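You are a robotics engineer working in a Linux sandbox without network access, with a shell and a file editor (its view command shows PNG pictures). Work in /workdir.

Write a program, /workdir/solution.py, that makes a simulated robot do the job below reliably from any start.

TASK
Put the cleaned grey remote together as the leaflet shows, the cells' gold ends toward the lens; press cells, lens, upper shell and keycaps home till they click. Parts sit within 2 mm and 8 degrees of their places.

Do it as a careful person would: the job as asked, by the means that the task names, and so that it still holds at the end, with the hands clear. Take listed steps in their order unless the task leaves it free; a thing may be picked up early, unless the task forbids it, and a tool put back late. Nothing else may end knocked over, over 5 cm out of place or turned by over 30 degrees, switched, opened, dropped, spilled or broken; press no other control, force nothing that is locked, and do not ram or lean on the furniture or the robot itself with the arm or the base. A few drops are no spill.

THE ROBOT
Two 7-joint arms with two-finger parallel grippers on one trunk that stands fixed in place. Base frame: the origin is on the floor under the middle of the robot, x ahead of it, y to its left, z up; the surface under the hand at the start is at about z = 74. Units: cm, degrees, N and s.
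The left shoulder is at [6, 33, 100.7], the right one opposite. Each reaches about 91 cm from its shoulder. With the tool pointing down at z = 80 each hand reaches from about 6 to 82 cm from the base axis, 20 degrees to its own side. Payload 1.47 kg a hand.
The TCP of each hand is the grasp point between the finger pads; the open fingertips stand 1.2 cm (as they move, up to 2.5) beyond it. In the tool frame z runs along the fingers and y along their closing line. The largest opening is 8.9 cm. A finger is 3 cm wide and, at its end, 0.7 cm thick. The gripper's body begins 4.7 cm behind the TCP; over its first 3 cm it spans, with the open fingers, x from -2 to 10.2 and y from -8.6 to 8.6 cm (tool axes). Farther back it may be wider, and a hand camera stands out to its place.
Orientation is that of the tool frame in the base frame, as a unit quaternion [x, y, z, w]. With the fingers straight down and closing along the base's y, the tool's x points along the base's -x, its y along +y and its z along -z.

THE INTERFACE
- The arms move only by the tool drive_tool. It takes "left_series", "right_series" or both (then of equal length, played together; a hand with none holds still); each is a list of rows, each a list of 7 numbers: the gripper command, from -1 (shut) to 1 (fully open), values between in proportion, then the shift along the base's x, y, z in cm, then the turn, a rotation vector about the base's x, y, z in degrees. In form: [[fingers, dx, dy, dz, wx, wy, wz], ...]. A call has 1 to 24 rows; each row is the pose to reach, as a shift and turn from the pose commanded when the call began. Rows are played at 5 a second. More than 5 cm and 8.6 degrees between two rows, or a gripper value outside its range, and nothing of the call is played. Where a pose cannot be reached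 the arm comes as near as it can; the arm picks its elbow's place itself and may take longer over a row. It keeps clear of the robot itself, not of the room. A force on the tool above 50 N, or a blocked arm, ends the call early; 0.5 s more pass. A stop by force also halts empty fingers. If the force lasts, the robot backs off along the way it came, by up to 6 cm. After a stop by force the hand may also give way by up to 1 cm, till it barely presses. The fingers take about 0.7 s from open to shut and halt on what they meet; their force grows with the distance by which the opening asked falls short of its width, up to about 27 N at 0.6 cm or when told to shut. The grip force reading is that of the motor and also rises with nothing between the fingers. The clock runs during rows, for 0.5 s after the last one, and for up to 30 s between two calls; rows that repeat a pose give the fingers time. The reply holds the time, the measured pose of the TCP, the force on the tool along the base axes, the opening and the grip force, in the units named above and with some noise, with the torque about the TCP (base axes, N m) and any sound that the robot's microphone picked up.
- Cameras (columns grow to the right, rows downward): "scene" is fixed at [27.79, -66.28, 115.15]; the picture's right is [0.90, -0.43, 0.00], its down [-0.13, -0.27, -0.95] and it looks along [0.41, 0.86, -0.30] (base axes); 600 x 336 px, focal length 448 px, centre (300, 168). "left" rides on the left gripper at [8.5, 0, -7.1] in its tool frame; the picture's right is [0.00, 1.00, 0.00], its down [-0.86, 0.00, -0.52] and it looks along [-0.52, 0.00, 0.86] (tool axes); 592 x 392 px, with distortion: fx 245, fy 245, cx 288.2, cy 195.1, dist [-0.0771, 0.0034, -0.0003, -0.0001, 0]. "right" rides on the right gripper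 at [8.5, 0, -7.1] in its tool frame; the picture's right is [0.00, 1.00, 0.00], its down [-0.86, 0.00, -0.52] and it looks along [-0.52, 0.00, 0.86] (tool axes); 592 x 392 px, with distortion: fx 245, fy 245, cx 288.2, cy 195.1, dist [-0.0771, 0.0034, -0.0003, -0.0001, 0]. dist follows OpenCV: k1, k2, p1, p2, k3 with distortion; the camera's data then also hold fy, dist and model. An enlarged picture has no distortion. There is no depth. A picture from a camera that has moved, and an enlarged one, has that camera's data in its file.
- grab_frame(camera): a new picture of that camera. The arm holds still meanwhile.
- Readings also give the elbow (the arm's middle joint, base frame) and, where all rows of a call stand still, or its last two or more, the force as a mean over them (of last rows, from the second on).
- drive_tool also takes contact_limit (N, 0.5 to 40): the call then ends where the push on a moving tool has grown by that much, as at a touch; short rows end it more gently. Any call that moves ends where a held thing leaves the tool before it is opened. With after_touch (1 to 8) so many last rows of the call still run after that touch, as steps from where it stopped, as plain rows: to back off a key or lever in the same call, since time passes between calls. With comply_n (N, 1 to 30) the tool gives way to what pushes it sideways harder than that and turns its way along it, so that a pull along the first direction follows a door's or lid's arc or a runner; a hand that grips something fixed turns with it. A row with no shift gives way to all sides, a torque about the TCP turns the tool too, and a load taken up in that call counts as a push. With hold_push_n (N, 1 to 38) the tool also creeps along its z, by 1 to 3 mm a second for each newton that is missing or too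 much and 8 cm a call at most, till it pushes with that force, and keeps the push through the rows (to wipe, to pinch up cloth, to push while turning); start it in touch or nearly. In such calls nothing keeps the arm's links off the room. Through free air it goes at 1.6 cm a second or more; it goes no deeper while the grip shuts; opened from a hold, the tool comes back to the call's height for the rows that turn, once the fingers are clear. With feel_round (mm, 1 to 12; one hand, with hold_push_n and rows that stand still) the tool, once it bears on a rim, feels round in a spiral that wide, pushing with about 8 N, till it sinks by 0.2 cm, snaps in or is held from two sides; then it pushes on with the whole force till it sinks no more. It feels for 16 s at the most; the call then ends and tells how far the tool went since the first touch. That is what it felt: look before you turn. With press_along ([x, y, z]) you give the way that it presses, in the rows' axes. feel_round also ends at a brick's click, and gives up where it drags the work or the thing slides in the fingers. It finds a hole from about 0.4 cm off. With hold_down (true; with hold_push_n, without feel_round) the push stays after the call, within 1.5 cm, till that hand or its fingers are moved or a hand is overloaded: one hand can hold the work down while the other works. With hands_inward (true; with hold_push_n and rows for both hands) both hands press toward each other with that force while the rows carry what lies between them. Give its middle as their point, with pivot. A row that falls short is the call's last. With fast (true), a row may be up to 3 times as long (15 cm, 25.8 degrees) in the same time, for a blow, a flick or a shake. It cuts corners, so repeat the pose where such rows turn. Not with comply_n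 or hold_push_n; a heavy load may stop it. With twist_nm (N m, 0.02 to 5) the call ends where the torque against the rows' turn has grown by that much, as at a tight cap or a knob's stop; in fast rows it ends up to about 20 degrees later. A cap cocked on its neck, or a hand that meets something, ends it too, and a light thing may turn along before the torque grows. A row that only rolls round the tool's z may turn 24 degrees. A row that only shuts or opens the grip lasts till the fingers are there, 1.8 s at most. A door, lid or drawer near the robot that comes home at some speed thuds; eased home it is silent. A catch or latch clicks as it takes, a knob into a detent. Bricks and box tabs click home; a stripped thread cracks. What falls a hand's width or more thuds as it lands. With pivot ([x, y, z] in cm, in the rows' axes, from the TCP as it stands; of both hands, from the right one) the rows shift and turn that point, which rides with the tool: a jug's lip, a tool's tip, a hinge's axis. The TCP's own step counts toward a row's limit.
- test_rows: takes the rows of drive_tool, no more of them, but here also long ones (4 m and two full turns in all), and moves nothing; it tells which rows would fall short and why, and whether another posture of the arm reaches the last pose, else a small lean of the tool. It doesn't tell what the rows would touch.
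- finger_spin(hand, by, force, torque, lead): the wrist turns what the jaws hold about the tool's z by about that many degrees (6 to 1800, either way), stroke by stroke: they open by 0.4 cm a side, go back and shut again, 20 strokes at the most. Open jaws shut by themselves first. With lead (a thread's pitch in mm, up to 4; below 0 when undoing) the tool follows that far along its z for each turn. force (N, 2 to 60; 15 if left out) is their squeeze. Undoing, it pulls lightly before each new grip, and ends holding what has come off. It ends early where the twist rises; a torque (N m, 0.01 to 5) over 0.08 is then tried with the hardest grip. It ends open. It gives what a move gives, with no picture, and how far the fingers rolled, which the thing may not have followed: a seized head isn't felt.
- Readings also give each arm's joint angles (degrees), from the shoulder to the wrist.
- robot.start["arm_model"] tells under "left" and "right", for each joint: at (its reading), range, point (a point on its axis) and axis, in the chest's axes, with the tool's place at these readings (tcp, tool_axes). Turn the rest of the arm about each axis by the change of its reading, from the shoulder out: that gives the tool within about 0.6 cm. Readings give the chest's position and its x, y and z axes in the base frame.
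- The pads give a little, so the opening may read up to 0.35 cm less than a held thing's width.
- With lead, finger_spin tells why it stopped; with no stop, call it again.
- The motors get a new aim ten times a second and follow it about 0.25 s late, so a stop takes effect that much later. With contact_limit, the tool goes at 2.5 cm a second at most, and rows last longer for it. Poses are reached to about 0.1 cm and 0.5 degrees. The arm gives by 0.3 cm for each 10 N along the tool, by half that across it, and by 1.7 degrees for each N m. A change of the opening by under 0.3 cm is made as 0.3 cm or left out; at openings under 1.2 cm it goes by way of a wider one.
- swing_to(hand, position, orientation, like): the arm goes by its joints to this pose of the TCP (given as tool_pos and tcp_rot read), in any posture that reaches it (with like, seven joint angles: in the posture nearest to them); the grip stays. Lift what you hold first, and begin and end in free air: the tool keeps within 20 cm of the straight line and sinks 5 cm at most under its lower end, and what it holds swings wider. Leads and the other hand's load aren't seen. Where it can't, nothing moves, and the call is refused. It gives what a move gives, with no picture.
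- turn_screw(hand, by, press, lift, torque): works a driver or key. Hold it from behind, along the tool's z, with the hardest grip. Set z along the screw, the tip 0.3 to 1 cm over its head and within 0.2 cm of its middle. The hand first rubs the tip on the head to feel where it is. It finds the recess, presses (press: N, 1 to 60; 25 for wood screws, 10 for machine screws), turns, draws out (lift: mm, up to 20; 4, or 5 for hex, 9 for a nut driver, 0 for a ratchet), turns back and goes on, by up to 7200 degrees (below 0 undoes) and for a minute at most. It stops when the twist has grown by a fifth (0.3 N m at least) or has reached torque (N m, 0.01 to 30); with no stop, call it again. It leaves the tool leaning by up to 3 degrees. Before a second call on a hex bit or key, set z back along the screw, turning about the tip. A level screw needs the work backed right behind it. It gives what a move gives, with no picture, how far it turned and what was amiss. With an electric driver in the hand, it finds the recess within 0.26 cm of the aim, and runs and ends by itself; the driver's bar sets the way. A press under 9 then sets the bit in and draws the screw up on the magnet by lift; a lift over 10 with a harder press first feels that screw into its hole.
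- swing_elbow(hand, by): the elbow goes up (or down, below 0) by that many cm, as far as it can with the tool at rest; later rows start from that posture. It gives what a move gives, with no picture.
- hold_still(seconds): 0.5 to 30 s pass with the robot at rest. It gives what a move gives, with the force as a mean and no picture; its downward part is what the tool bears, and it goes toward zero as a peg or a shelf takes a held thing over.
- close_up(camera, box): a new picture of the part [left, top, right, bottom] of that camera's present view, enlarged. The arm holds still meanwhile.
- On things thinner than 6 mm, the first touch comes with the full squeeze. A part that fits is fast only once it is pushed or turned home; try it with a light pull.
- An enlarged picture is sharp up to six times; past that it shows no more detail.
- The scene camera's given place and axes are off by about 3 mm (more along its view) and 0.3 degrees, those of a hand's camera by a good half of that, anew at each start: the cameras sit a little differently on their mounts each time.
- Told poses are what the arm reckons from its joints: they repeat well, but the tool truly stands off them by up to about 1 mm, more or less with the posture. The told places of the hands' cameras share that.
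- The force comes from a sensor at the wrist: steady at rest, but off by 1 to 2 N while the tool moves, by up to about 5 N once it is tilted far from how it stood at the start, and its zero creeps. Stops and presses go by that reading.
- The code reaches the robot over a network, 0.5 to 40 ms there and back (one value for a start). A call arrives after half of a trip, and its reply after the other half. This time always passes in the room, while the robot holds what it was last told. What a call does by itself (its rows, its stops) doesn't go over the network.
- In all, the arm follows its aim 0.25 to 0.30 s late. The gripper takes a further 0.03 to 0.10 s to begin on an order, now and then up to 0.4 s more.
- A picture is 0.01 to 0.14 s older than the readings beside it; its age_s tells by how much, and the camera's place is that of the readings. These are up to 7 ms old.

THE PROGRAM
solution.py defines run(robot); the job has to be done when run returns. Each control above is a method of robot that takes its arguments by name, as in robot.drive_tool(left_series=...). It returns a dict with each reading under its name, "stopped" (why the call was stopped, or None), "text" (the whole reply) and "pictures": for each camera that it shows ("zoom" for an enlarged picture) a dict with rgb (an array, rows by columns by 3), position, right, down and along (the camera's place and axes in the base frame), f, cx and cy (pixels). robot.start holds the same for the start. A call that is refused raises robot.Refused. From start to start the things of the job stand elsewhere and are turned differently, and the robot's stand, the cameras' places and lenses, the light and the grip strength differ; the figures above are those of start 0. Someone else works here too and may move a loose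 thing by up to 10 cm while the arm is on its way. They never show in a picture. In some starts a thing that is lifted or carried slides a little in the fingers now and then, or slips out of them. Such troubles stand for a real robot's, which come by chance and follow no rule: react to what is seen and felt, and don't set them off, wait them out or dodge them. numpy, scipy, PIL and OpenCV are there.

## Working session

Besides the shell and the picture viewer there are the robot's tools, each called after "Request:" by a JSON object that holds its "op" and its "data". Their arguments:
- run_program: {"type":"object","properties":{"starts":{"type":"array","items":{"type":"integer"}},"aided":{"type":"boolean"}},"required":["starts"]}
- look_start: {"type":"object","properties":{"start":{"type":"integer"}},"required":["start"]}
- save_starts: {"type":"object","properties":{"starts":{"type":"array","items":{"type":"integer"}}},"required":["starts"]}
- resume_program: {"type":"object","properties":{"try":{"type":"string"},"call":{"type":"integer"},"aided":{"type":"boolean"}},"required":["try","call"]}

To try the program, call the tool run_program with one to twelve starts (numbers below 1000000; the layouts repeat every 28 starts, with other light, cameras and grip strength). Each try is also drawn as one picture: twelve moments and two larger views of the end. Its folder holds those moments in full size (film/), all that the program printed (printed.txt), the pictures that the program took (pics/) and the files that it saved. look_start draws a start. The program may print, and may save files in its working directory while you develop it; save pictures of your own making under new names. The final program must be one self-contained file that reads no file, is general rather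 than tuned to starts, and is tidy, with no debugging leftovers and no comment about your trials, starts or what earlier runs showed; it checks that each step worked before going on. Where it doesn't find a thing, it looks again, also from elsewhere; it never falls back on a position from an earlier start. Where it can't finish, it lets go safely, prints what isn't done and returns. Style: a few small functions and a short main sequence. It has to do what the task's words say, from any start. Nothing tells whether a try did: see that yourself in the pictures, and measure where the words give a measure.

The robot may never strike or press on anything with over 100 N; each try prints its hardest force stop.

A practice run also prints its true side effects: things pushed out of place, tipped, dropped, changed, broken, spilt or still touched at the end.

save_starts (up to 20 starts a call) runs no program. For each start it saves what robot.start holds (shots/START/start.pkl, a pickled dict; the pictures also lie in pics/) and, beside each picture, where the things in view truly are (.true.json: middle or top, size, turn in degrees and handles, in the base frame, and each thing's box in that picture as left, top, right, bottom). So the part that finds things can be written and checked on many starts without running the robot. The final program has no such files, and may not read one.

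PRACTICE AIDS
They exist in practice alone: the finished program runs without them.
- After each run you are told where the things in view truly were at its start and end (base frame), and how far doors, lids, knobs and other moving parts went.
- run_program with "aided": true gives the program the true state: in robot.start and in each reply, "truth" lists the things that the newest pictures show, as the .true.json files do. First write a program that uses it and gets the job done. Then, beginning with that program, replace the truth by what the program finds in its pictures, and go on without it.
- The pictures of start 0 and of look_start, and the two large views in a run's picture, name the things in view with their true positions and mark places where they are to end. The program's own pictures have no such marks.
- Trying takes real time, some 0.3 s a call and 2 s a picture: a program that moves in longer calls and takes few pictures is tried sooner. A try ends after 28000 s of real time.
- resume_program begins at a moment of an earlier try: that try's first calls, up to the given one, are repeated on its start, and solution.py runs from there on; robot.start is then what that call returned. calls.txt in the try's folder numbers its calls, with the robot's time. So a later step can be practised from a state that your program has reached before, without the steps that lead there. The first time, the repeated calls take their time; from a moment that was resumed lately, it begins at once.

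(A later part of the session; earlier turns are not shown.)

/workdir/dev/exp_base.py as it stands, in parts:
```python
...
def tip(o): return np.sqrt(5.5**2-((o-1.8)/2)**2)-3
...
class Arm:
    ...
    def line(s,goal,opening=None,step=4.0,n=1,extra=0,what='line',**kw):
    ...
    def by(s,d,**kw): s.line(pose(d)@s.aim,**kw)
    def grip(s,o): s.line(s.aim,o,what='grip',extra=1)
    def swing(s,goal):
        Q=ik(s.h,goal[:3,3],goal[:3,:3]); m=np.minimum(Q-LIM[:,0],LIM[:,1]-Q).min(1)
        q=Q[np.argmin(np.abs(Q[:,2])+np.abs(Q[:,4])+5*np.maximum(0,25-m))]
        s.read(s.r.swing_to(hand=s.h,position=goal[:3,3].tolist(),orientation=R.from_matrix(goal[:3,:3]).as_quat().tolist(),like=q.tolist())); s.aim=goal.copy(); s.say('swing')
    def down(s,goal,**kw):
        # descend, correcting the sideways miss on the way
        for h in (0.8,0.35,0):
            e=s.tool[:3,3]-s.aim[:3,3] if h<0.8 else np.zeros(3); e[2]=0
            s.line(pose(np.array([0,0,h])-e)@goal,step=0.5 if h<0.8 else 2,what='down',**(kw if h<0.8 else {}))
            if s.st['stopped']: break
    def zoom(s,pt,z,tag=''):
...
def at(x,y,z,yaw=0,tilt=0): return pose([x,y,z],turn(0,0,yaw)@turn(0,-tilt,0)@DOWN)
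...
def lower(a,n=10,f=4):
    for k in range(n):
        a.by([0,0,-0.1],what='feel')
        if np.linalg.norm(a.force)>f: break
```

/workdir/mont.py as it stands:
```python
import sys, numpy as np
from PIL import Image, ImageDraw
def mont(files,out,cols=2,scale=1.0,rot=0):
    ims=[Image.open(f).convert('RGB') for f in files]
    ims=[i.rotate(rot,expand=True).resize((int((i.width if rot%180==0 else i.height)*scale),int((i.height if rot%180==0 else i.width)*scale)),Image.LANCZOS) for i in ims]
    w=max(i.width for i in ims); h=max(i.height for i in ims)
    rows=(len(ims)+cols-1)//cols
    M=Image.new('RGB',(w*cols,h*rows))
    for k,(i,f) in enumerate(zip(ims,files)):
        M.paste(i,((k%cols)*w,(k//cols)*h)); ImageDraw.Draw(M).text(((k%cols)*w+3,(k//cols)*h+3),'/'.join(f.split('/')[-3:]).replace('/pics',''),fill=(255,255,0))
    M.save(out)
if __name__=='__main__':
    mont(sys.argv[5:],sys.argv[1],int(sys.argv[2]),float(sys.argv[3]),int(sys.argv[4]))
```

View /tmp/a.png

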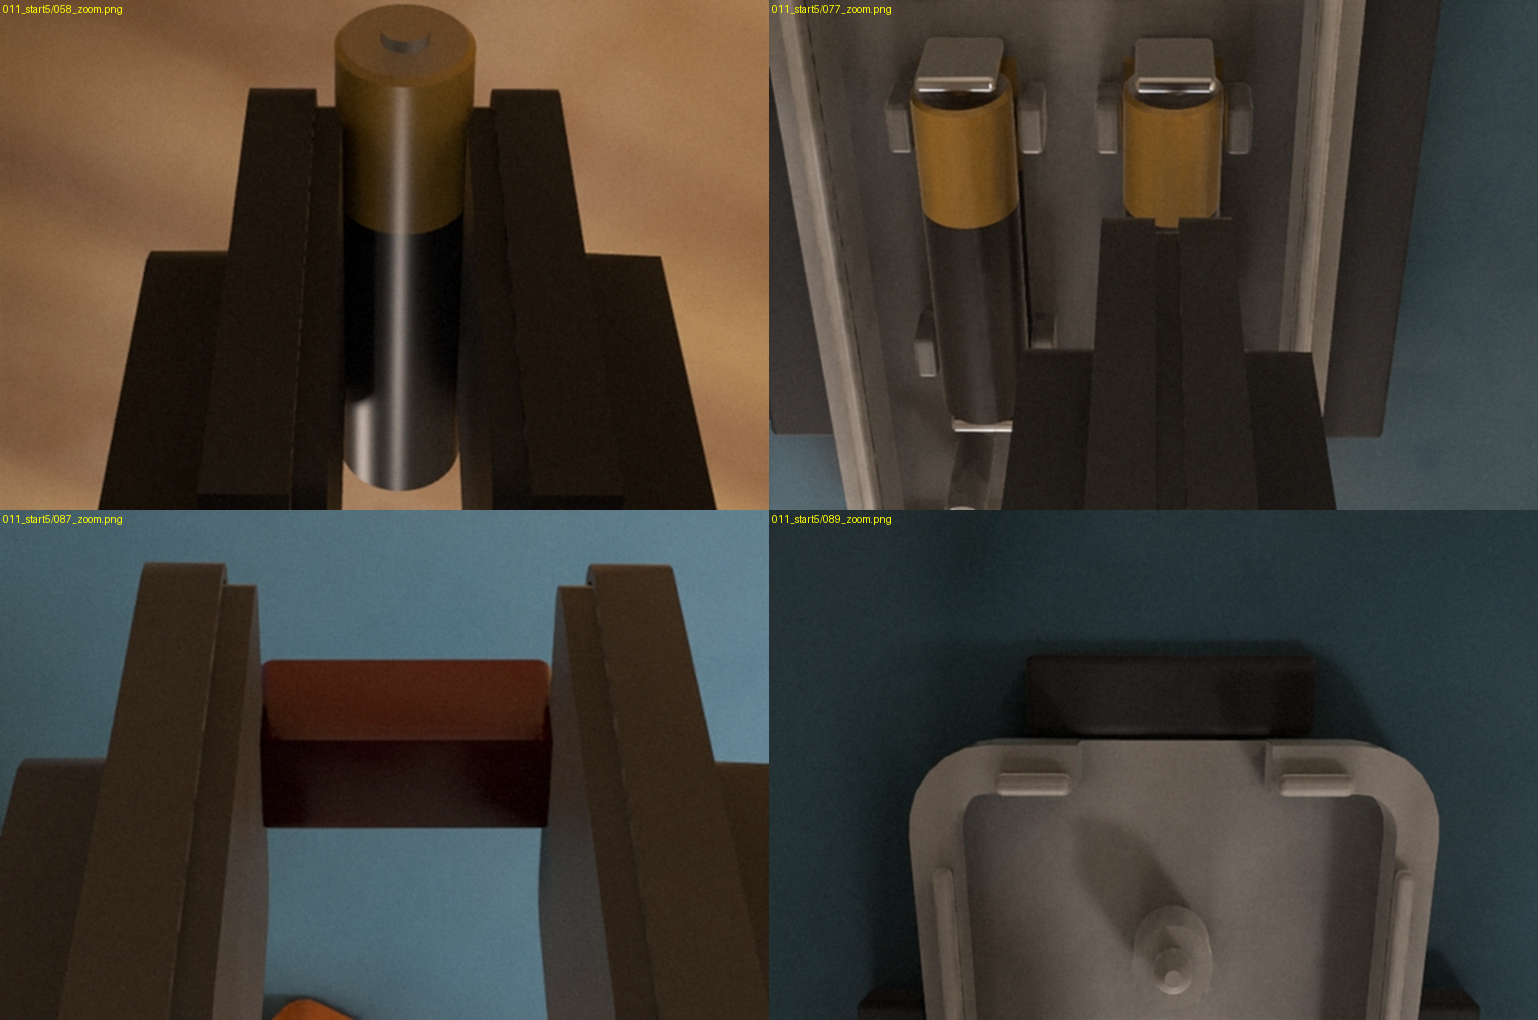

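```bash
cd /workdir; cat dev/kin.py dev/exp_base.py > solution.py; cat >> solution.py <<'EOF'
def press2(a,limit=36,step=0.25):
    a.by([0,0,-3],step=0.2,contact_limit=3)
    for k in range(14):
        a.by([0,0,-step],what='press')
        if a.force[2]>limit or 'heard' in a.extra: break
    a.by([0,0,4])
def run(robot):
    L,a=Arm(robot,'left'),Arm(robot,'right')
    Z=74.9; X,Y=57,10
    a.aim=at(58,10,83,0); a.g=-1
    a.line(at(X+8.5,Y,81)); a.zoom(np.array([X+8.4,Y,76.7]),4,'over slot')
    a.down(at(X+8.5,Y,Z+1.7+2.5)); lower(a,f=2)
    a.zoom(np.array([X+8.4,Y,76]),5,'lens down')
    a.grip(2.5); a.by([0,0,2]); a.zoom(np.array([X+8.4,Y,76]),5,'lens let go'); a.grip(0)
    press2(a); a.zoom(np.array([X+8.4,Y,76]),5,'lens pressed')
    a.line(at(45,-30,95)); 
    a=L
    for y,zb,zt,name in ((28,75.6,Z+1.5,'board'),(36,75.6,Z+1.7,'mat')):
        a.swing(at(X,y,84)); a.grip(5.4); a.down(at(X,y,zb-0.2+tip(4.4))); a.grip(0); a.by([0,0,5]); a.zoom(a.tool[:3,3]-[0,0,2.2],2,name+' held')
        a.line(at(X,Y,81)); a.zoom(a.tool[:3,3]-[0,0,3],2,name+' over')
        a.down(at(X,Y,zt+0.2+tip(4.4))); lower(a,f=2); a.grip(5.2); a.by([0,0,5]); a.zoom(np.array([X,Y,76.5]),2,name+' laid')
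    a.swing(at(X,19.8,84)); a.grip(6.8); a.down(at(X,19.8,Z+0.4+tip(5.8))); a.grip(0); a.by([0,0,5]); a.zoom(a.tool[:3,3]-[0,0,2.2],2,'upper held')
    a.line(at(X,Y,82)); a.down(at(X,Y,Z+1.8+0.4+tip(5.8))); lower(a,f=3); a.grip(6.6); a.by([0,0,4]); a.zoom(np.array([X,Y,77.5]),2,'upper laid')
    a.grip(0); press2(a); a.zoom(np.array([X,Y,77.5]),2,'upper pressed')
EOF
```

```text
(no output)
```

Request:
{"op": "resume_program", "data": {"try": "011_start5", "call": 75, "aided": true}}

```text
start 5: the program ran to its end; ended at 183 s after 107 calls; force stops 0; side effects: none; picture: runs/012_start5/film.png
truly, at the start (base frame, cm): green circuit board middle [57.0, 28.0, 75.7], turned -90.0 degrees; cream key mat middle [57.0, 36.0, 75.7], turned -90.0 degrees; black and gold cell middle [66.0, -13.8, 75.4], turned -86.0 degrees; black and gold cell middle [73.0, -25.0, 74.5], turned 121.0 degrees; dark red lens middle [54.3, -20.4, 75.3], turned -145.0 degrees; upper remote shell middle [57.0, 19.8, 75.6], turned -90.0 degrees; round red keycap middle [49.0, -2.5, 75.5], turned -90.0 degrees; round black keycap middle [54.0, -6.5, 75.5], turned -90.0 degrees; long blue keycap middle [63.0, 2.0, 75.5], turned -90.0 degrees; long green keycap middle [66.5, -2.7, 75.5], turned -49.0 degrees; square orange keycap middle [49.0, -11.0, 75.5], turned -90.0 degrees; square yellow keycap middle [54.0, 2.0, 75.5], turned -90.0 degrees; round white keycap middle [49.0, 2.0, 75.5], turned -90.0 degrees; round white keycap middle [58.2, -2.0, 75.5], turned -90.0 degrees; round white keycap middle [54.5, -11.0, 75.5], turned -90.0 degrees; round white keycap middle [63.1, -7.9, 75.5], turned 141.0 degrees
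truly, at the end (base frame, cm): green circuit board middle [57.0, 9.9, 76.5], turned -90.0 degrees; cream key mat middle [57.1, 10.0, 76.7], turned -90.0 degrees; black and gold cell middle [54.0, 11.1, 75.7], turned -90.0 degrees; black and gold cell middle [64.9, -4.9, 75.4], turned -83.0 degrees; upper remote shell middle [57.0, 10.0, 76.9], turned -90.0 degrees; round red keycap middle [49.0, -2.5, 75.5], turned -90.0 degrees; round black keycap middle [54.0, -6.5, 75.5], turned -90.0 degrees; long blue keycap middle [63.0, 2.0, 75.5], turned -90.0 degrees; long green keycap middle [66.6, -0.7, 75.5], turned -85.0 degrees; square orange keycap middle [49.0, -11.0, 75.5], turned -90.0 degrees; square yellow keycap middle [54.0, 2.0, 75.5], turned -90.0 degrees; round white keycap middle [49.0, 2.0, 75.5], turned -90.0 degrees; round white keycap middle [58.2, -2.0, 75.5], turned -90.0 degrees; round white keycap middle [54.5, -11.0, 75.5], turned -90.0 degrees; round white keycap middle [63.1, -7.9, 75.5], turned 141.0 degrees; lower remote shell middle [57.0, 10.0, 75.9], turned -90.0 degrees
0.01 -0.  ] F [-0.2  0.5 -0.4] o 5.8 27.7  
      zoom 10 upper held upper remote shell [57.0, 19.8, 80.6] -90.0 0 [79.9, 81.4]
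 161.4 l line       [57.07 10.03 82.  ] err [0.07 0.03 0.  ] F [-0.1  0.5 -0.1] o 5.8 27.8  
 162.2 l down       [57.    9.94 80.04] err [ 0.   -0.06  0.02] F [ 0.   0.2 -0.2] o 5.8 27.8  
 163.0 l down       [57.04 10.05 79.61] err [ 0.04 -0.01  0.04] F [-0.1  0.2 -0.2] o 5.8 27.6  
 163.8 l down       [57.   10.   79.28] err [ 0.04 -0.01  0.06] F [-0.1  0.1  0. ] o 5.8 27.6  
 164.6 l feel       [57.    9.99 79.12] err [ 0.04 -0.02 -0.  ] F [-0.4  0.2 -0.1] o 5.8 28.1  
 165.4 l feel       [57.   10.01 79.  ] err [ 0.04  0.   -0.02] F [-0.2  0.3 -0.2] o 5.8 27.6  
 166.2 l feel       [56.99 10.01 78.91] err [ 0.03  0.   -0.01] F [-0.2  0.2 -0.2] o 5.8 27.8  
 167.0 l feel       [56.99 10.02 78.78] err [ 0.03  0.01 -0.04] F [-0.2  0.2 -0.2] o 5.8 28.1  
 167.8 l feel       [56.98 10.02 78.78] err [0.02 0.01 0.06] F [-0.1  0.2  0. ] o 5.8 27.9  
 168.6 l feel       [56.99 10.01 78.77] err [0.03 0.   0.15] F [-0.6  0.4  2.4] o 5.8 27.4  
 169.4 l feel       [57.   10.01 78.76] err [0.04 0.   0.24] F [-1.6  0.8  4.5] o 5.8 27.8  
 171.0 l grip       [56.99 10.01 78.77] err [0.03 0.   0.25] F [-0.2  0.3  0.3] o 6.64 0.0  
 171.9 l line       [56.93 10.   82.56] err [-0.03 -0.01  0.04] F [0.1 0.3 0.2] o 6.64 0.1  
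      zoom 11 upper laid upper remote shell [57.1, 10.0, 77.0] -90.0 0 [76.2, 77.7]
 173.6 l grip       [56.9  10.   82.51] err [-0.06 -0.01 -0.01] F [-0.2  0.4  0.2] o 0.0 22.5  
 176.9 l line       [56.97  9.96 80.14] err [ 0.01 -0.05  0.  ] F [-0.2  0.2  0.5] o 0.0 22.4 stopped in row 14 (left hand): the force on the tool changed by as much as was asked; the  
 177.8 l press      [56.98  9.96 80.13] err [ 0.02 -0.05  0.24] F [-1.5  0.7  3.6] o 0.0 22.4  
 178.5 l press      [56.99  9.94 80.12] err [ 0.03 -0.07  0.48] F [-4.2  2.   9.1] o 0.0 22.1  
 179.3 l press      [56.98  9.93 80.11] err [ 0.02 -0.08  0.72] F [-4.2  2.1 11.8] o 0.0 21.7  
 180.1 l press      [56.98  9.93 80.1 ] err [ 0.02 -0.08  0.96] F [-7.1  2.4 17. ] o 0.0 22.3  
 180.9 l press      [56.99  9.92 80.09] err [ 0.03 -0.09  1.2 ] F [-8.8  3.  20.5] o 0.0 21.9  
 181.7 l press      [56.96  9.97 79.99] err [ 0.   -0.04  1.35] F [-13.1   5.   25.5] o 0.0 21.9  {'heard': 'snap'}
 182.7 l line       [56.95  9.97 82.65] err [-0.01 -0.04  0.01] F [0.  0.2 0.5] o 0.0 23.0  
      zoom 12 upper pressed upper remote shell [57.0, 10.0, 76.9] -90.0 0 [76.1, 77.6]
```

```bash
cd /workdir; cut -c1-190 runs/012_start5/printed.txt | head -90; ls runs/012_start5/pics; python mont.py /tmp/a.png 3 1 0 runs/012_start5/pics/*_zoom.png
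```

```text
  82.3 r line       [64.08  9.98 81.39] err [-1.42 -0.02  0.39] F [-0.2  0.2  0.3] o 1.99 27.6  
      zoom 0 over slot dark red lens [64.1, 10.0, 78.9] -90.0 0 [78.5, 79.4]
  83.3 r down       [64.12  9.98 80.33] err [-1.38 -0.02  0.43] F [-0.5  0.1 -0.3] o 1.99 27.8  
  84.9 r down       [64.21  9.93 80.16] err [-2.67 -0.09  0.71] F [-0.2  0.1  0.3] o 1.99 28.0  
  85.9 r down       [64.44  9.72 80.  ] err [-3.73 -0.37  0.9 ] F [-0.2  0.1  0. ] o 1.99 28.2  
  86.7 r feel       [64.44  9.72 79.94] err [-3.73 -0.37  0.94] F [-0.3  0.2  0.1] o 1.99 27.8  
  87.5 r feel       [64.44  9.71 79.81] err [-3.73 -0.38  0.91] F [-0.2  0.2  0.3] o 1.99 28.0  
  88.3 r feel       [64.43  9.72 79.72] err [-3.74 -0.37  0.92] F [0.  0.3 0.6] o 1.99 27.8  
  89.1 r feel       [64.43  9.71 79.57] err [-3.74 -0.38  0.87] F [-0.3  0.3  0.2] o 1.99 27.9  
  90.1 r feel       [64.44  9.73 79.53] err [-3.73 -0.36  0.93] F [-0.3  0.3  0.1] o 1.99 28.2  
  90.8 r feel       [64.46  9.73 79.48] err [-3.71 -0.36  0.98] F [-0.2  0.3  0.4] o 1.99 27.7  
  91.7 r feel       [64.45  9.72 79.4 ] err [-3.72 -0.37  1.  ] F [-0.2  0.4  0.1] o 1.99 27.5  
  92.4 r feel       [64.47  9.72 79.22] err [-3.7  -0.37  0.92] F [-0.4  0.2  0.1] o 1.99 27.9  
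  93.2 r feel       [64.44  9.72 79.09] err [-3.73 -0.37  0.89] F [-0.2  0.2  0. ] o 1.99 27.2  
  94.0 r feel       [64.45  9.73 79.02] err [-3.72 -0.36  0.92] F [-0.2  0.2  0.1] o 1.99 27.7  
      zoom 1 lens down dark red lens [64.5, 9.7, 76.6] -89.0 0 [76.1, 77.0]
  95.3 r grip       [64.44  9.73 79.  ] err [-3.73 -0.36  0.9 ] F [-0.4  0.   0.1] o 2.49 0.1  
  96.9 r line       [64.38  9.76 80.97] err [-3.79 -0.33  0.87] F [-0.1  0.2  0. ] o 2.49 0.1  
      zoom 2 lens let go dark red lens [64.5, 10.0, 75.6] -91.0 0 [75.2, 76.1]
  99.1 r grip       [64.39  9.76 81.08] err [-3.78 -0.33  0.98] F [-0.1  0.1  0.3] o 0.0 22.7  
 102.0 r line       [64.44  9.74 79.37] err [-3.73 -0.35  0.  ] F [-0.4 -0.1  0.7] o 0.0 22.2 stopped in row 12 (right hand): the force on the tool changed by as much as was asked; the 
 102.8 r press      [64.47  9.77 79.36] err [-3.7  -0.32  0.24] F [-0.3  0.2  2.8] o 0.0 22.7  
 103.6 r press      [64.5   9.79 79.34] err [-3.67 -0.3   0.47] F [-1.7 -1.4  6.6] o 0.0 22.5  
 104.4 r press      [64.5   9.78 79.34] err [-3.67 -0.31  0.72] F [-0.8 -0.9  7.8] o 0.0 22.3  
 105.2 r press      [64.5   9.78 79.33] err [-3.67 -0.31  0.96] F [-3.7 -2.  11.7] o 0.0 21.6  
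 106.0 r press      [64.5   9.78 79.33] err [-3.67 -0.31  1.21] F [-3.5 -3.1 14. ] o 0.0 21.6  
 106.8 r press      [64.5   9.78 79.33] err [-3.67 -0.31  1.46] F [-5.5 -4.2 17.2] o 0.0 22.5  
 107.6 r press      [64.51  9.78 79.33] err [-3.66 -0.31  1.71] F [-6.7 -5.5 19.9] o 0.0 22.8  
 108.4 r press      [64.51  9.78 79.33] err [-3.66 -0.31  1.96] F [-8.2 -6.9 23.7] o 0.0 22.3  
 109.2 r press      [64.51  9.78 79.33] err [-3.66 -0.31  2.21] F [-9.8 -8.2 26.4] o 0.0 21.8  
 110.0 r press      [64.51  9.78 79.32] err [-3.66 -0.31  2.45] F [-11.5  -9.2  29.8] o 0.0 22.6  
 110.8 r press      [64.52  9.78 79.32] err [-3.65 -0.31  2.7 ] F [-13.  -10.3  32.2] o 0.0 21.8  
 111.5 r press      [64.52  9.78 79.32] err [-3.65 -0.31  2.95] F [-15.  -11.6  36.2] o 0.0 22.3  
 112.7 r line       [64.45  9.73 80.29] err [-3.72 -0.36 -0.08] F [0.1 0.  0.4] o 0.0 22.4  
      zoom 3 lens pressed dark red lens [64.5, 10.0, 75.6] -91.0 0 [75.2, 76.1]
 116.8 r line       [ 41.25 -30.31  94.99] err [-3.75 -0.31 -0.01] F [-0.2  0.1  0.1] o 0.0 22.2  
 118.4 l swing      [56.98 27.96 83.94] err [-0.02 -0.04 -0.06] F [ 0.   0.3 -0.1] o 8.88 0.1  
 119.6 l grip       [57.03 28.01 84.  ] err [0.03 0.01 0.  ] F [0.1 0.1 0.2] o 5.4 0.1  
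 120.8 l down       [56.97 28.   78.51] err [-0.03  0.   -0.03] F [-0.2  0.  -0.1] o 5.4 0.0  
 121.6 l down       [56.99 28.   78.09] err [-0.04  0.   -0.  ] F [-0.1  0.3  0.4] o 5.4 0.1  
 122.3 l down       [57.09 27.97 77.79] err [ 0.05 -0.03  0.05] F [-0.1  0.1  0.4] o 5.4 0.0  
 123.5 l grip       [57.07 27.98 77.78] err [ 0.03 -0.02  0.04] F [-0.3  0.1  0.3] o 4.4 27.8  
 124.5 l line       [57.04 28.01 82.7 ] err [ 0.    0.01 -0.04] F [0.2 0.4 0.2] o 4.4 28.1  
      zoom 4 board held green circuit board [57.0, 28.0, 80.6] -90.0 0 [80.5, 80.7]
 126.2 l line       [57.06 10.03 80.93] err [ 0.06  0.03 -0.07] F [0.2 0.5 0.1] o 4.4 28.1  
      zoom 5 board over green circuit board [57.0, 10.0, 78.8] -90.0 0 [78.8, 78.9]
 127.0 l down       [56.96 10.   79.72] err [-0.04  0.   -0.02] F [0.  0.2 0. ] o 4.4 27.3  
 127.8 l down       [57.08  9.95 79.29] err [ 0.04 -0.05 -0.  ] F [-0.1  0.1  0.2] o 4.4 27.5  
 128.6 l down       [56.95 10.01 78.97] err [-0.01 -0.04  0.03] F [0.  0.4 0.2] o 4.4 27.2  
 129.4 l feel       [56.97 10.   78.84] err [ 0.01 -0.05 -0.  ] F [0.3 0.1 0.2] o 4.4 27.9  
 130.2 l feel       [56.97 10.   78.75] err [ 0.01 -0.05  0.01] F [-0.1  0.5  0.6] o 4.4 27.7  
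 131.0 l feel       [56.98 10.   78.74] err [ 0.02 -0.05  0.1 ] F [-0.3  0.7  2.2] o 4.4 27.2  
 132.2 l grip       [56.96 10.01 78.63] err [ 0.   -0.04 -0.01] F [-0.1  0.3  0.2] o 5.21 0.2  
 133.2 l line       [56.9  10.04 83.67] err [-0.06 -0.01  0.03] F [-0.5 -0.1  0.4] o 5.21 0.1  
      zoom 6 board laid green circuit board [56.9, 10.0, 76.5] -90.0 0 [76.4, 76.6]
 134.6 l swing      [56.9  36.09 84.05] err [-0.1   0.09  0.05] F [-0.3  0.9  0.6] o 5.21 0.1  
 135.6 l grip       [57.   36.   83.95] err [ 0.    0.   -0.05] F [-0.1  0.3  0.4] o 5.49 0.0  
 136.8 l down       [57.  36.  78.5] err [ 0.    0.   -0.04] F [-0.4  0.2 -0.1] o 5.49 0.1  
 137.6 l down       [57.01 35.99 78.05] err [ 0.01 -0.01 -0.04] F [0.  0.3 0.2] o 5.49 0.1  
 138.4 l down       [57.01 35.97 77.77] err [ 0.02 -0.04  0.03] F [0.1 0.1 0.3] o 5.49 0.1  
 140.1 l grip       [57.01 35.98 77.79] err [ 0.02 -0.03  0.05] F [0.  0.1 0.3] o 4.4 27.5  
 141.1 l line       [56.96 35.97 82.76] err [-0.03 -0.04  0.02] F [-0.2  0.2 -0.1] o 4.4 28.0  
      zoom 7 mat held cream key mat [57.0, 36.0, 80.7] -90.0 0 [80.6, 80.9]
 143.3 l line       [56.96  9.97 81.01] err [-0.04 -0.03  0.01] F [-0.2  0.4 -0.1] o 4.4 28.0  
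      zoom 8 mat over cream key mat [57.0, 10.0, 79.0] -90.0 0 [78.8, 79.1]
 144.1 l down       [57.03 10.02 79.94] err [ 0.03  0.02 -0.  ] F [-0.1  0.2 -0.1] o 4.4 28.2  
 144.9 l down       [56.99  9.93 79.52] err [ 0.02 -0.05  0.03] F [-0.1  0.3 -0.1] o 4.4 27.5  
 145.7 l down       [56.98 10.11 79.11] err [ 0.    0.06 -0.03] F [-0.3  0.3  0. ] o 4.4 27.5  
 146.5 l feel       [56.97 10.09 79.12] err [-0.01  0.04  0.08] F [-0.2  0.3  0. ] o 4.4 28.0  
 147.3 l feel       [56.94 10.08 79.  ] err [-0.04  0.03  0.06] F [-0.2  0.   0. ] o 4.4 28.2  
 148.1 l feel       [56.96 10.08 78.85] err [-0.02  0.03  0.01] F [-0.4  0.3  1. ] o 4.4 27.7  
 148.9 l feel       [56.97 10.08 78.83] err [-0.01  0.03  0.09] F [-0.4  0.4  2.1] o 4.4 27.3  
 150.1 l grip       [56.96 10.06 78.75] err [-0.02  0.01  0.01] F [-0.1  0.1  0.3] o 5.21 0.1  
 151.1 l line       [56.94 10.03 83.73] err [-0.04 -0.02 -0.01] F [-0.4  0.   0.1] o 5.21 0.0  
      zoom 9 mat laid green circuit board [57.0, 9.9, 76.5] -90.0 0 [76.4, 76.6]
 153.0 l swing      [56.97 19.69 84.03] err [-0.03 -0.11  0.03] F [-0.2  0.   0.1] o 5.21 0.2  
 155.0 l grip       [57.03 19.78 84.02] err [ 0.03 -0.02  0.02] F [0.  0.1 0. ] o 6.8 0.1  
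 156.2 l down       [57.02 19.8  78.24] err [0.02 0.   0.02] F [-0.1  0.2  0.2] o 6.8 0.0  
 157.0 l down       [57.02 19.79 77.8 ] err [ 0.04 -0.01  0.03] F [-0.1  0.2  0.2] o 6.8 0.0  
 157.8 l down       [56.92 19.82 77.43] err [-0.04  0.01  0.01] F [-0.1  0.4  0.1] o 6.8 0.0  
 159.2 l grip       [56.92 19.82 77.45] err [-0.04  0.01  0.03] F [-0.1  0.3  0.2] o 5.8 27.8  
 160.2 l line       [56.93 19.82 82.42] err [-0.03  0.01 -0.  ] F [-0.2  0.5 -0.4] o 5.8 27.7  
      zoom 10 upper held upper remote shell [57.0, 19.8, 80.6] -90.0 0 [79.9, 81.4]
 161.4 l line       [57.07 10.03 82.  ] err [0.07 0.03 0.  ] F [-0.1  0.5 -0.1] o 5.8 27.8  
 162.2 l down       [57.    9.94 80.04] err [ 0.   -0.06  0.02] F [ 0.   0.2 -0.2] o 5.8 27.8  
 163.0 l down       [57.04 10.05 79.61] err [ 0.04 -0.01  0.04] F [-0.1  0.2 -0.2] o 5.8 27.6  
 163.8 l down       [57.   10.   79.28] err [ 0.04 -0.01  0.06] F [-0.1  0.1  0. ] o 5.8 27.6  
 164.6 l feel       [57.    9.99 79.12] err [ 0.04 -0.02 -0.  ] F [-0.4  0.2 -0.1] o 5.8 28.1  
 165.4 l feel       [57.   10.01 79.  ] err [ 0.04  0.   -0.02] F [-0.2  0.3 -0.2] o 5.8 27.6  
 166.2 l feel       [56.99 10.01 78.91] err [ 0.03  0.   -0.01] F [-0.2  0.2 -0.2] o 5.8 27.8  
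091_zoom.json
091_zoom.png
093_zoom.json
093_zoom.png
109_zoom.json
109_zoom.png
113_zoom.json
113_zoom.png
131_zoom.json
131_zoom.png
142_zoom.json
142_zoom.png
144_zoom.json
144_zoom.png
154_zoom.json
154_zoom.png
163_zoom.json
163_zoom.png
165_zoom.json
165_zoom.png
176_zoom.json
176_zoom.png
185_zoom.json
185_zoom.png
201_zoom.json
201_zoom.png
212_zoom.json
212_zoom.png
```

View /tmp/a.png

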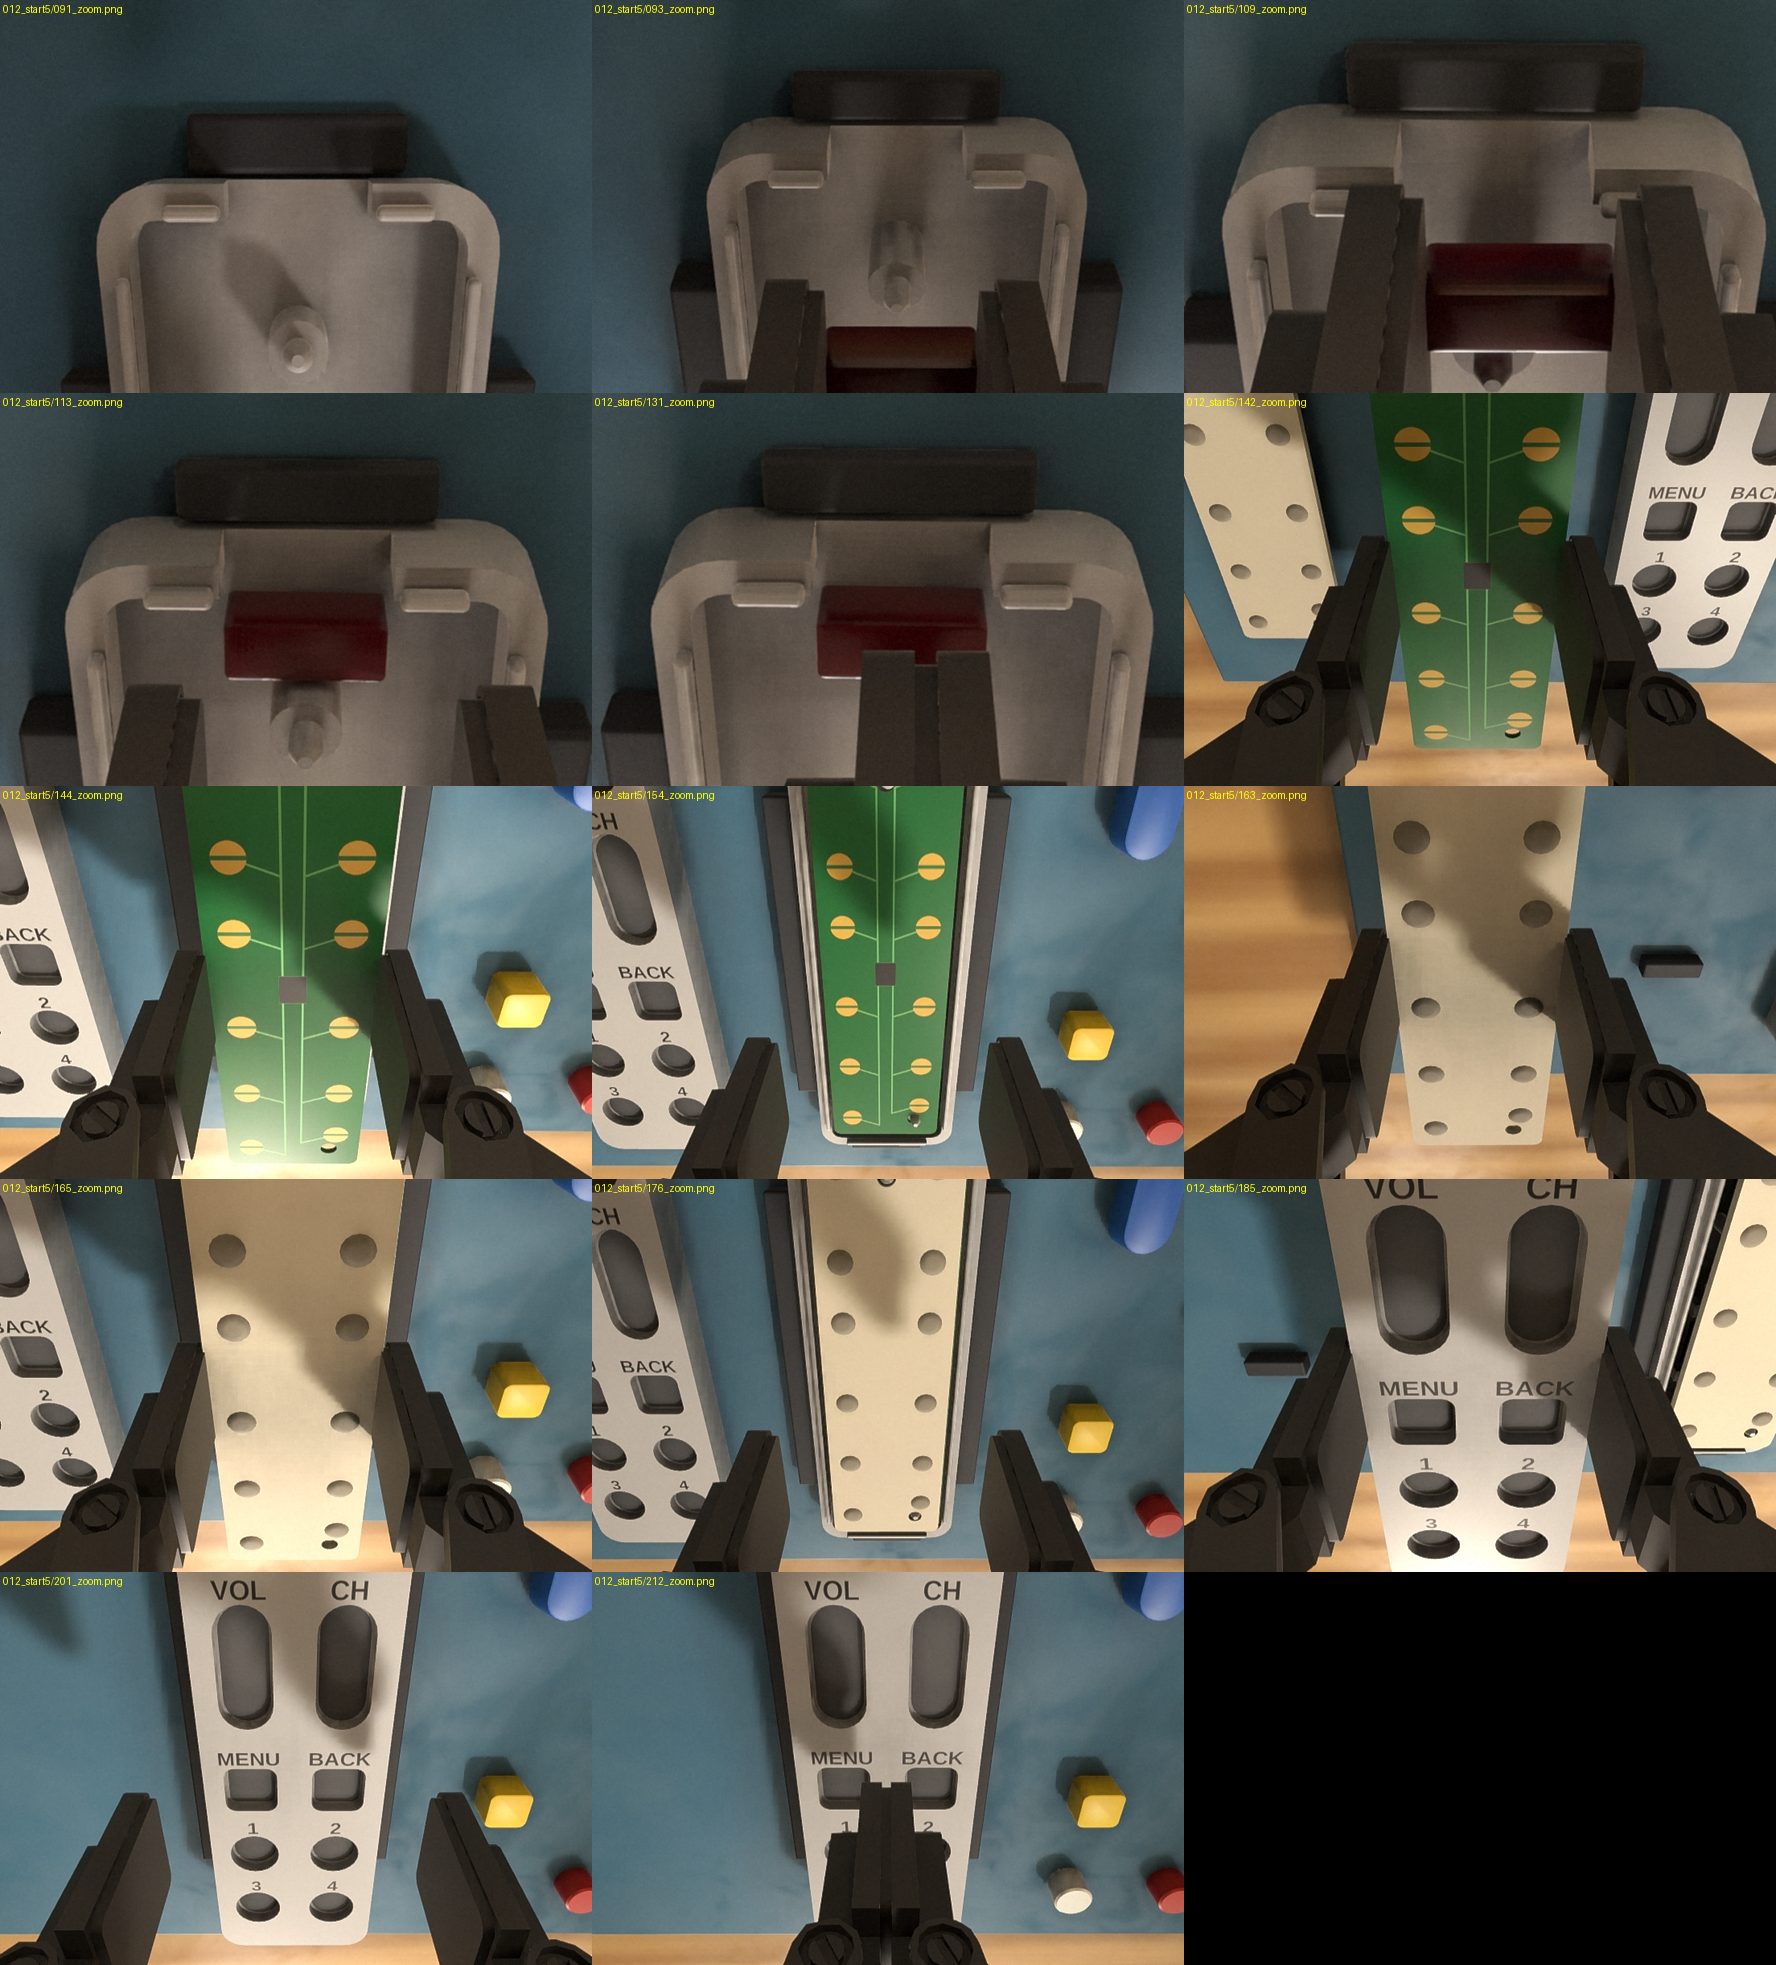

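View /workdir/runs/012_start5/film.png

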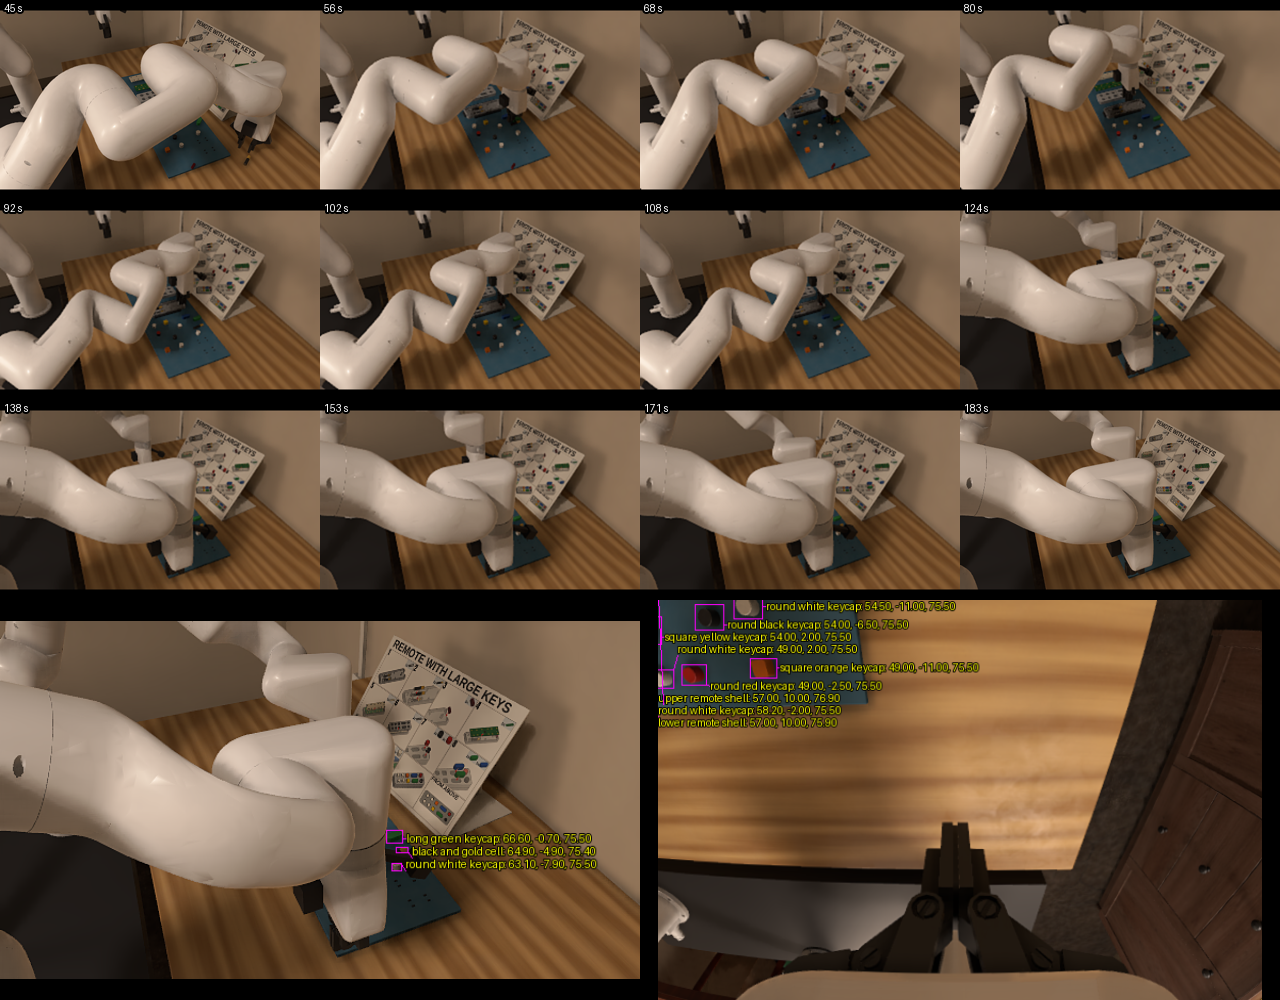

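```bash
cd /workdir; cut -c1-170 runs/010_start5/printed.txt | grep -v feel | head -40; sed -n '/^def run/,$p' runs/010_start5/solution.py; head -30 runs/012_start5/calls.txt
```

```text
   3.3 l swing      [ 41.98  41.98 100.  ] err [-0.02 -0.02  0.  ] F [ 0.1 -0.1  0.3] o 8.88 0.1  
   7.1 r swing      [ 66.05 -13.84  84.03] err [ 0.05 -0.04  0.03] F [-0.4  0.2  0.1] o 8.88 0.2  
   8.5 r grip       [ 66.04 -13.84  84.04] err [ 0.04 -0.04  0.04] F [-0.5  0.4  0.1] o 2.35 0.0  
   9.7 r down       [ 66.05 -13.83  78.47] err [ 0.05 -0.03  0.02] F [0.  0.4 0. ] o 2.35 0.1  
  10.5 r down       [ 65.88 -13.75  77.98] err [-0.07  0.02 -0.02] F [-0.2  0.2  0.2] o 2.35 0.0  
  11.3 r down       [ 66.12 -13.82  77.69] err [0.05 0.   0.04] F [0.3 0.2 0. ] o 2.35 0.0  
  12.5 r grip       [ 66.12 -13.83  77.6 ] err [ 0.05 -0.01 -0.05] F [-0.1  0.3  0.4] o 1.01 27.9  
  13.5 r line       [ 66.06 -13.83  82.64] err [-0.01 -0.01 -0.01] F [ 0.2  0.3 -0.3] o 1.01 28.4  
      zoom 0 cell held black and gold cell [66.0, -13.8, 80.5] -86.0 0 [79.9, 81.0]
  15.7 r swing      [54.07 11.   83.04] err [ 0.07 -0.1   0.04] F [ 0.1  0.2 -0.1] o 1.01 28.2  
  17.6 r line       [54.04 11.05 78.61] err [ 0.04 -0.05  0.01] F [0.2 0.1 0. ] o 1.01 28.2  
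      zoom 1 cell hover black and gold cell [53.9, 11.1, 76.4] -90.0 0 [75.9, 76.9]
      zoom 2 cell down black and gold cell [54.0, 11.1, 76.0] -90.0 0 [75.5, 76.5]
  26.0 r grip       [54.03 11.12 78.22] err [0.03 0.02 0.58] F [-0.4 -1.7  0.4] o 1.6 0.0  
  26.9 r line       [53.99 11.08 79.72] err [-0.01 -0.02  0.08] F [-0.2  0.2  0.2] o 1.65 0.1  
  28.1 r grip       [53.98 11.04 79.58] err [-0.02 -0.06 -0.06] F [0.  0.2 0.3] o 0.0 20.6  
      zoom 3 cell released black and gold cell [54.0, 11.2, 76.0] -90.0 0 [75.5, 76.6]
  29.9 r line       [54.01 11.09 78.92] err [ 0.01 -0.01  0.  ] F [-0.5  0.3  0.7] o 0.0 21.0 stopped in row 6 (right hand): the force on the tool changed by as much as w
  30.7 r press      [54.02 11.1  78.92] err [0.02 0.   0.1 ] F [-0.7 -0.1  1.7] o 0.0 21.2  
  31.5 r press      [54.02 11.1  78.91] err [0.02 0.   0.19] F [-1.2 -0.7  3.7] o 0.0 21.3  
  32.3 r press      [54.03 11.11 78.9 ] err [0.03 0.01 0.28] F [-2.2 -1.2  5.3] o 0.0 22.0  
  33.1 r press      [54.03 11.14 78.89] err [0.03 0.04 0.37] F [-2.5 -1.6  6.6] o 0.0 21.7  
  33.9 r press      [54.02 11.21 78.88] err [0.02 0.11 0.46] F [-3.  -1.5  7.5] o 0.0 21.7  
  34.7 r press      [54.02 11.22 78.88] err [0.02 0.12 0.56] F [-2.4 -1.1  7.7] o 0.0 22.0  
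  35.5 r press      [54.02 11.23 78.87] err [0.02 0.13 0.65] F [-2.5 -1.4  8.7] o 0.0 22.1  
  36.3 r press      [54.03 11.26 78.65] err [0.03 0.16 0.53] F [-1.1  0.7  6.2] o 0.0 21.1  {'heard': 'snap'}
  37.1 r press      [54.04 11.24 78.56] err [0.04 0.14 0.54] F [-0.6  0.9  6.5] o 0.0 21.4  
  37.9 r press      [54.04 11.24 78.56] err [0.04 0.14 0.64] F [-1.2  0.4  8.2] o 0.0 22.0  
  38.7 r press      [54.05 11.24 78.56] err [0.05 0.14 0.74] F [-1.7 -0.1  9.8] o 0.0 22.2  
  39.5 r press      [54.05 11.24 78.55] err [0.05 0.14 0.83] F [-2.5 -0.6 11.3] o 0.0 22.0  
  40.4 r line       [54.01 11.05 80.76] err [ 0.01 -0.05  0.04] F [0.4 0.4 0.5] o 0.0 21.1  
      zoom 4 cell pressed black and gold cell [54.0, 11.1, 75.7] -90.0 21 [75.1, 76.4]
  42.1 r line       [54.01 11.11 84.52] err [ 0.01  0.01 -0.2 ] F [-0.1 -0.1  0.4] o 2.41 0.1  
  45.0 r swing      [ 70.   -24.97  85.04] err [0.   0.03 0.04] F [-0.1  0.2  0. ] o 2.41 0.0  
      zoom 5 cell2 black and gold cell [73.0, -25.0, 74.5] 121.0 108 [73.9, 75.2]
def run(robot):
    L,Rr=Arm(robot,'left'),Arm(robot,'right')
    Z=74.9; X,Y=57,10
    L.swing(at(42,42,100)); a=Rr
    # cell 1
    a.swing(at(66,-13.8,84,4,10)); a.grip(2.4)
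    a.down(at(66,-13.8,Z+0.25+2.5,4)); a.grip(0); a.by([0,0,5]); a.zoom(a.tool[:3,3]-[0,0,2.3],5,'cell held')
    a.swing(at(X-3,Y+1.1,83))
    a.line(at(X-3,Y+1.1,Z+1.2+2.5)); a.zoom(a.tool[:3,3]-[0,0,3],4,'cell hover')
    for k in range(8):
        a.by([0,0,-0.12],contact_limit=6,what='feel')
        if a.st['stopped']: break
    a.zoom(a.tool[:3,3]-[0,0,3],4,'cell down')
    a.grip(1.6); a.by([0,0,2]); a.grip(0); a.zoom(np.array([X-3,Y+1.1,75.7]),4,'cell released')
    a.by([0,0,-3],step=0.2,contact_limit=3)
    for k in range(12):
        a.by([0,0,-0.1],what='press')
        if a.force[2]>33: break
    a.by([0,0,3]); a.zoom(np.array([X-3,Y+1.1,75.7]),4,'cell pressed')
    # cell 2 on the table at 73,-25 yaw 121+90
    a.by([0,0,4],opening=2.4); a.swing(at(70,-25,85,31)); a.zoom(np.array([73,-25,74.5]),4,'cell2')
1 3.3 s swing_to
2 7.1 s swing_to
3 8.5 s drive_tool
4 9.7 s drive_tool
5 10.5 s drive_tool
6 11.3 s drive_tool
7 12.5 s drive_tool
8 13.5 s drive_tool
9 13.5 s close_up
10 15.7 s swing_to
11 17.6 s drive_tool
12 17.6 s close_up
13 18.4 s drive_tool
14 19.2 s drive_tool
15 20.0 s drive_tool
16 20.8 s drive_tool
17 21.6 s drive_tool
18 22.4 s drive_tool
19 23.2 s drive_tool
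20 23.9 s drive_tool
21 24.0 s close_up
22 26.0 s drive_tool
23 26.9 s drive_tool
24 28.1 s drive_tool
25 28.2 s close_up
26 29.9 s drive_tool
27 30.7 s drive_tool
28 31.5 s drive_tool
29 32.3 s drive_tool
30 33.1 s drive_tool
```

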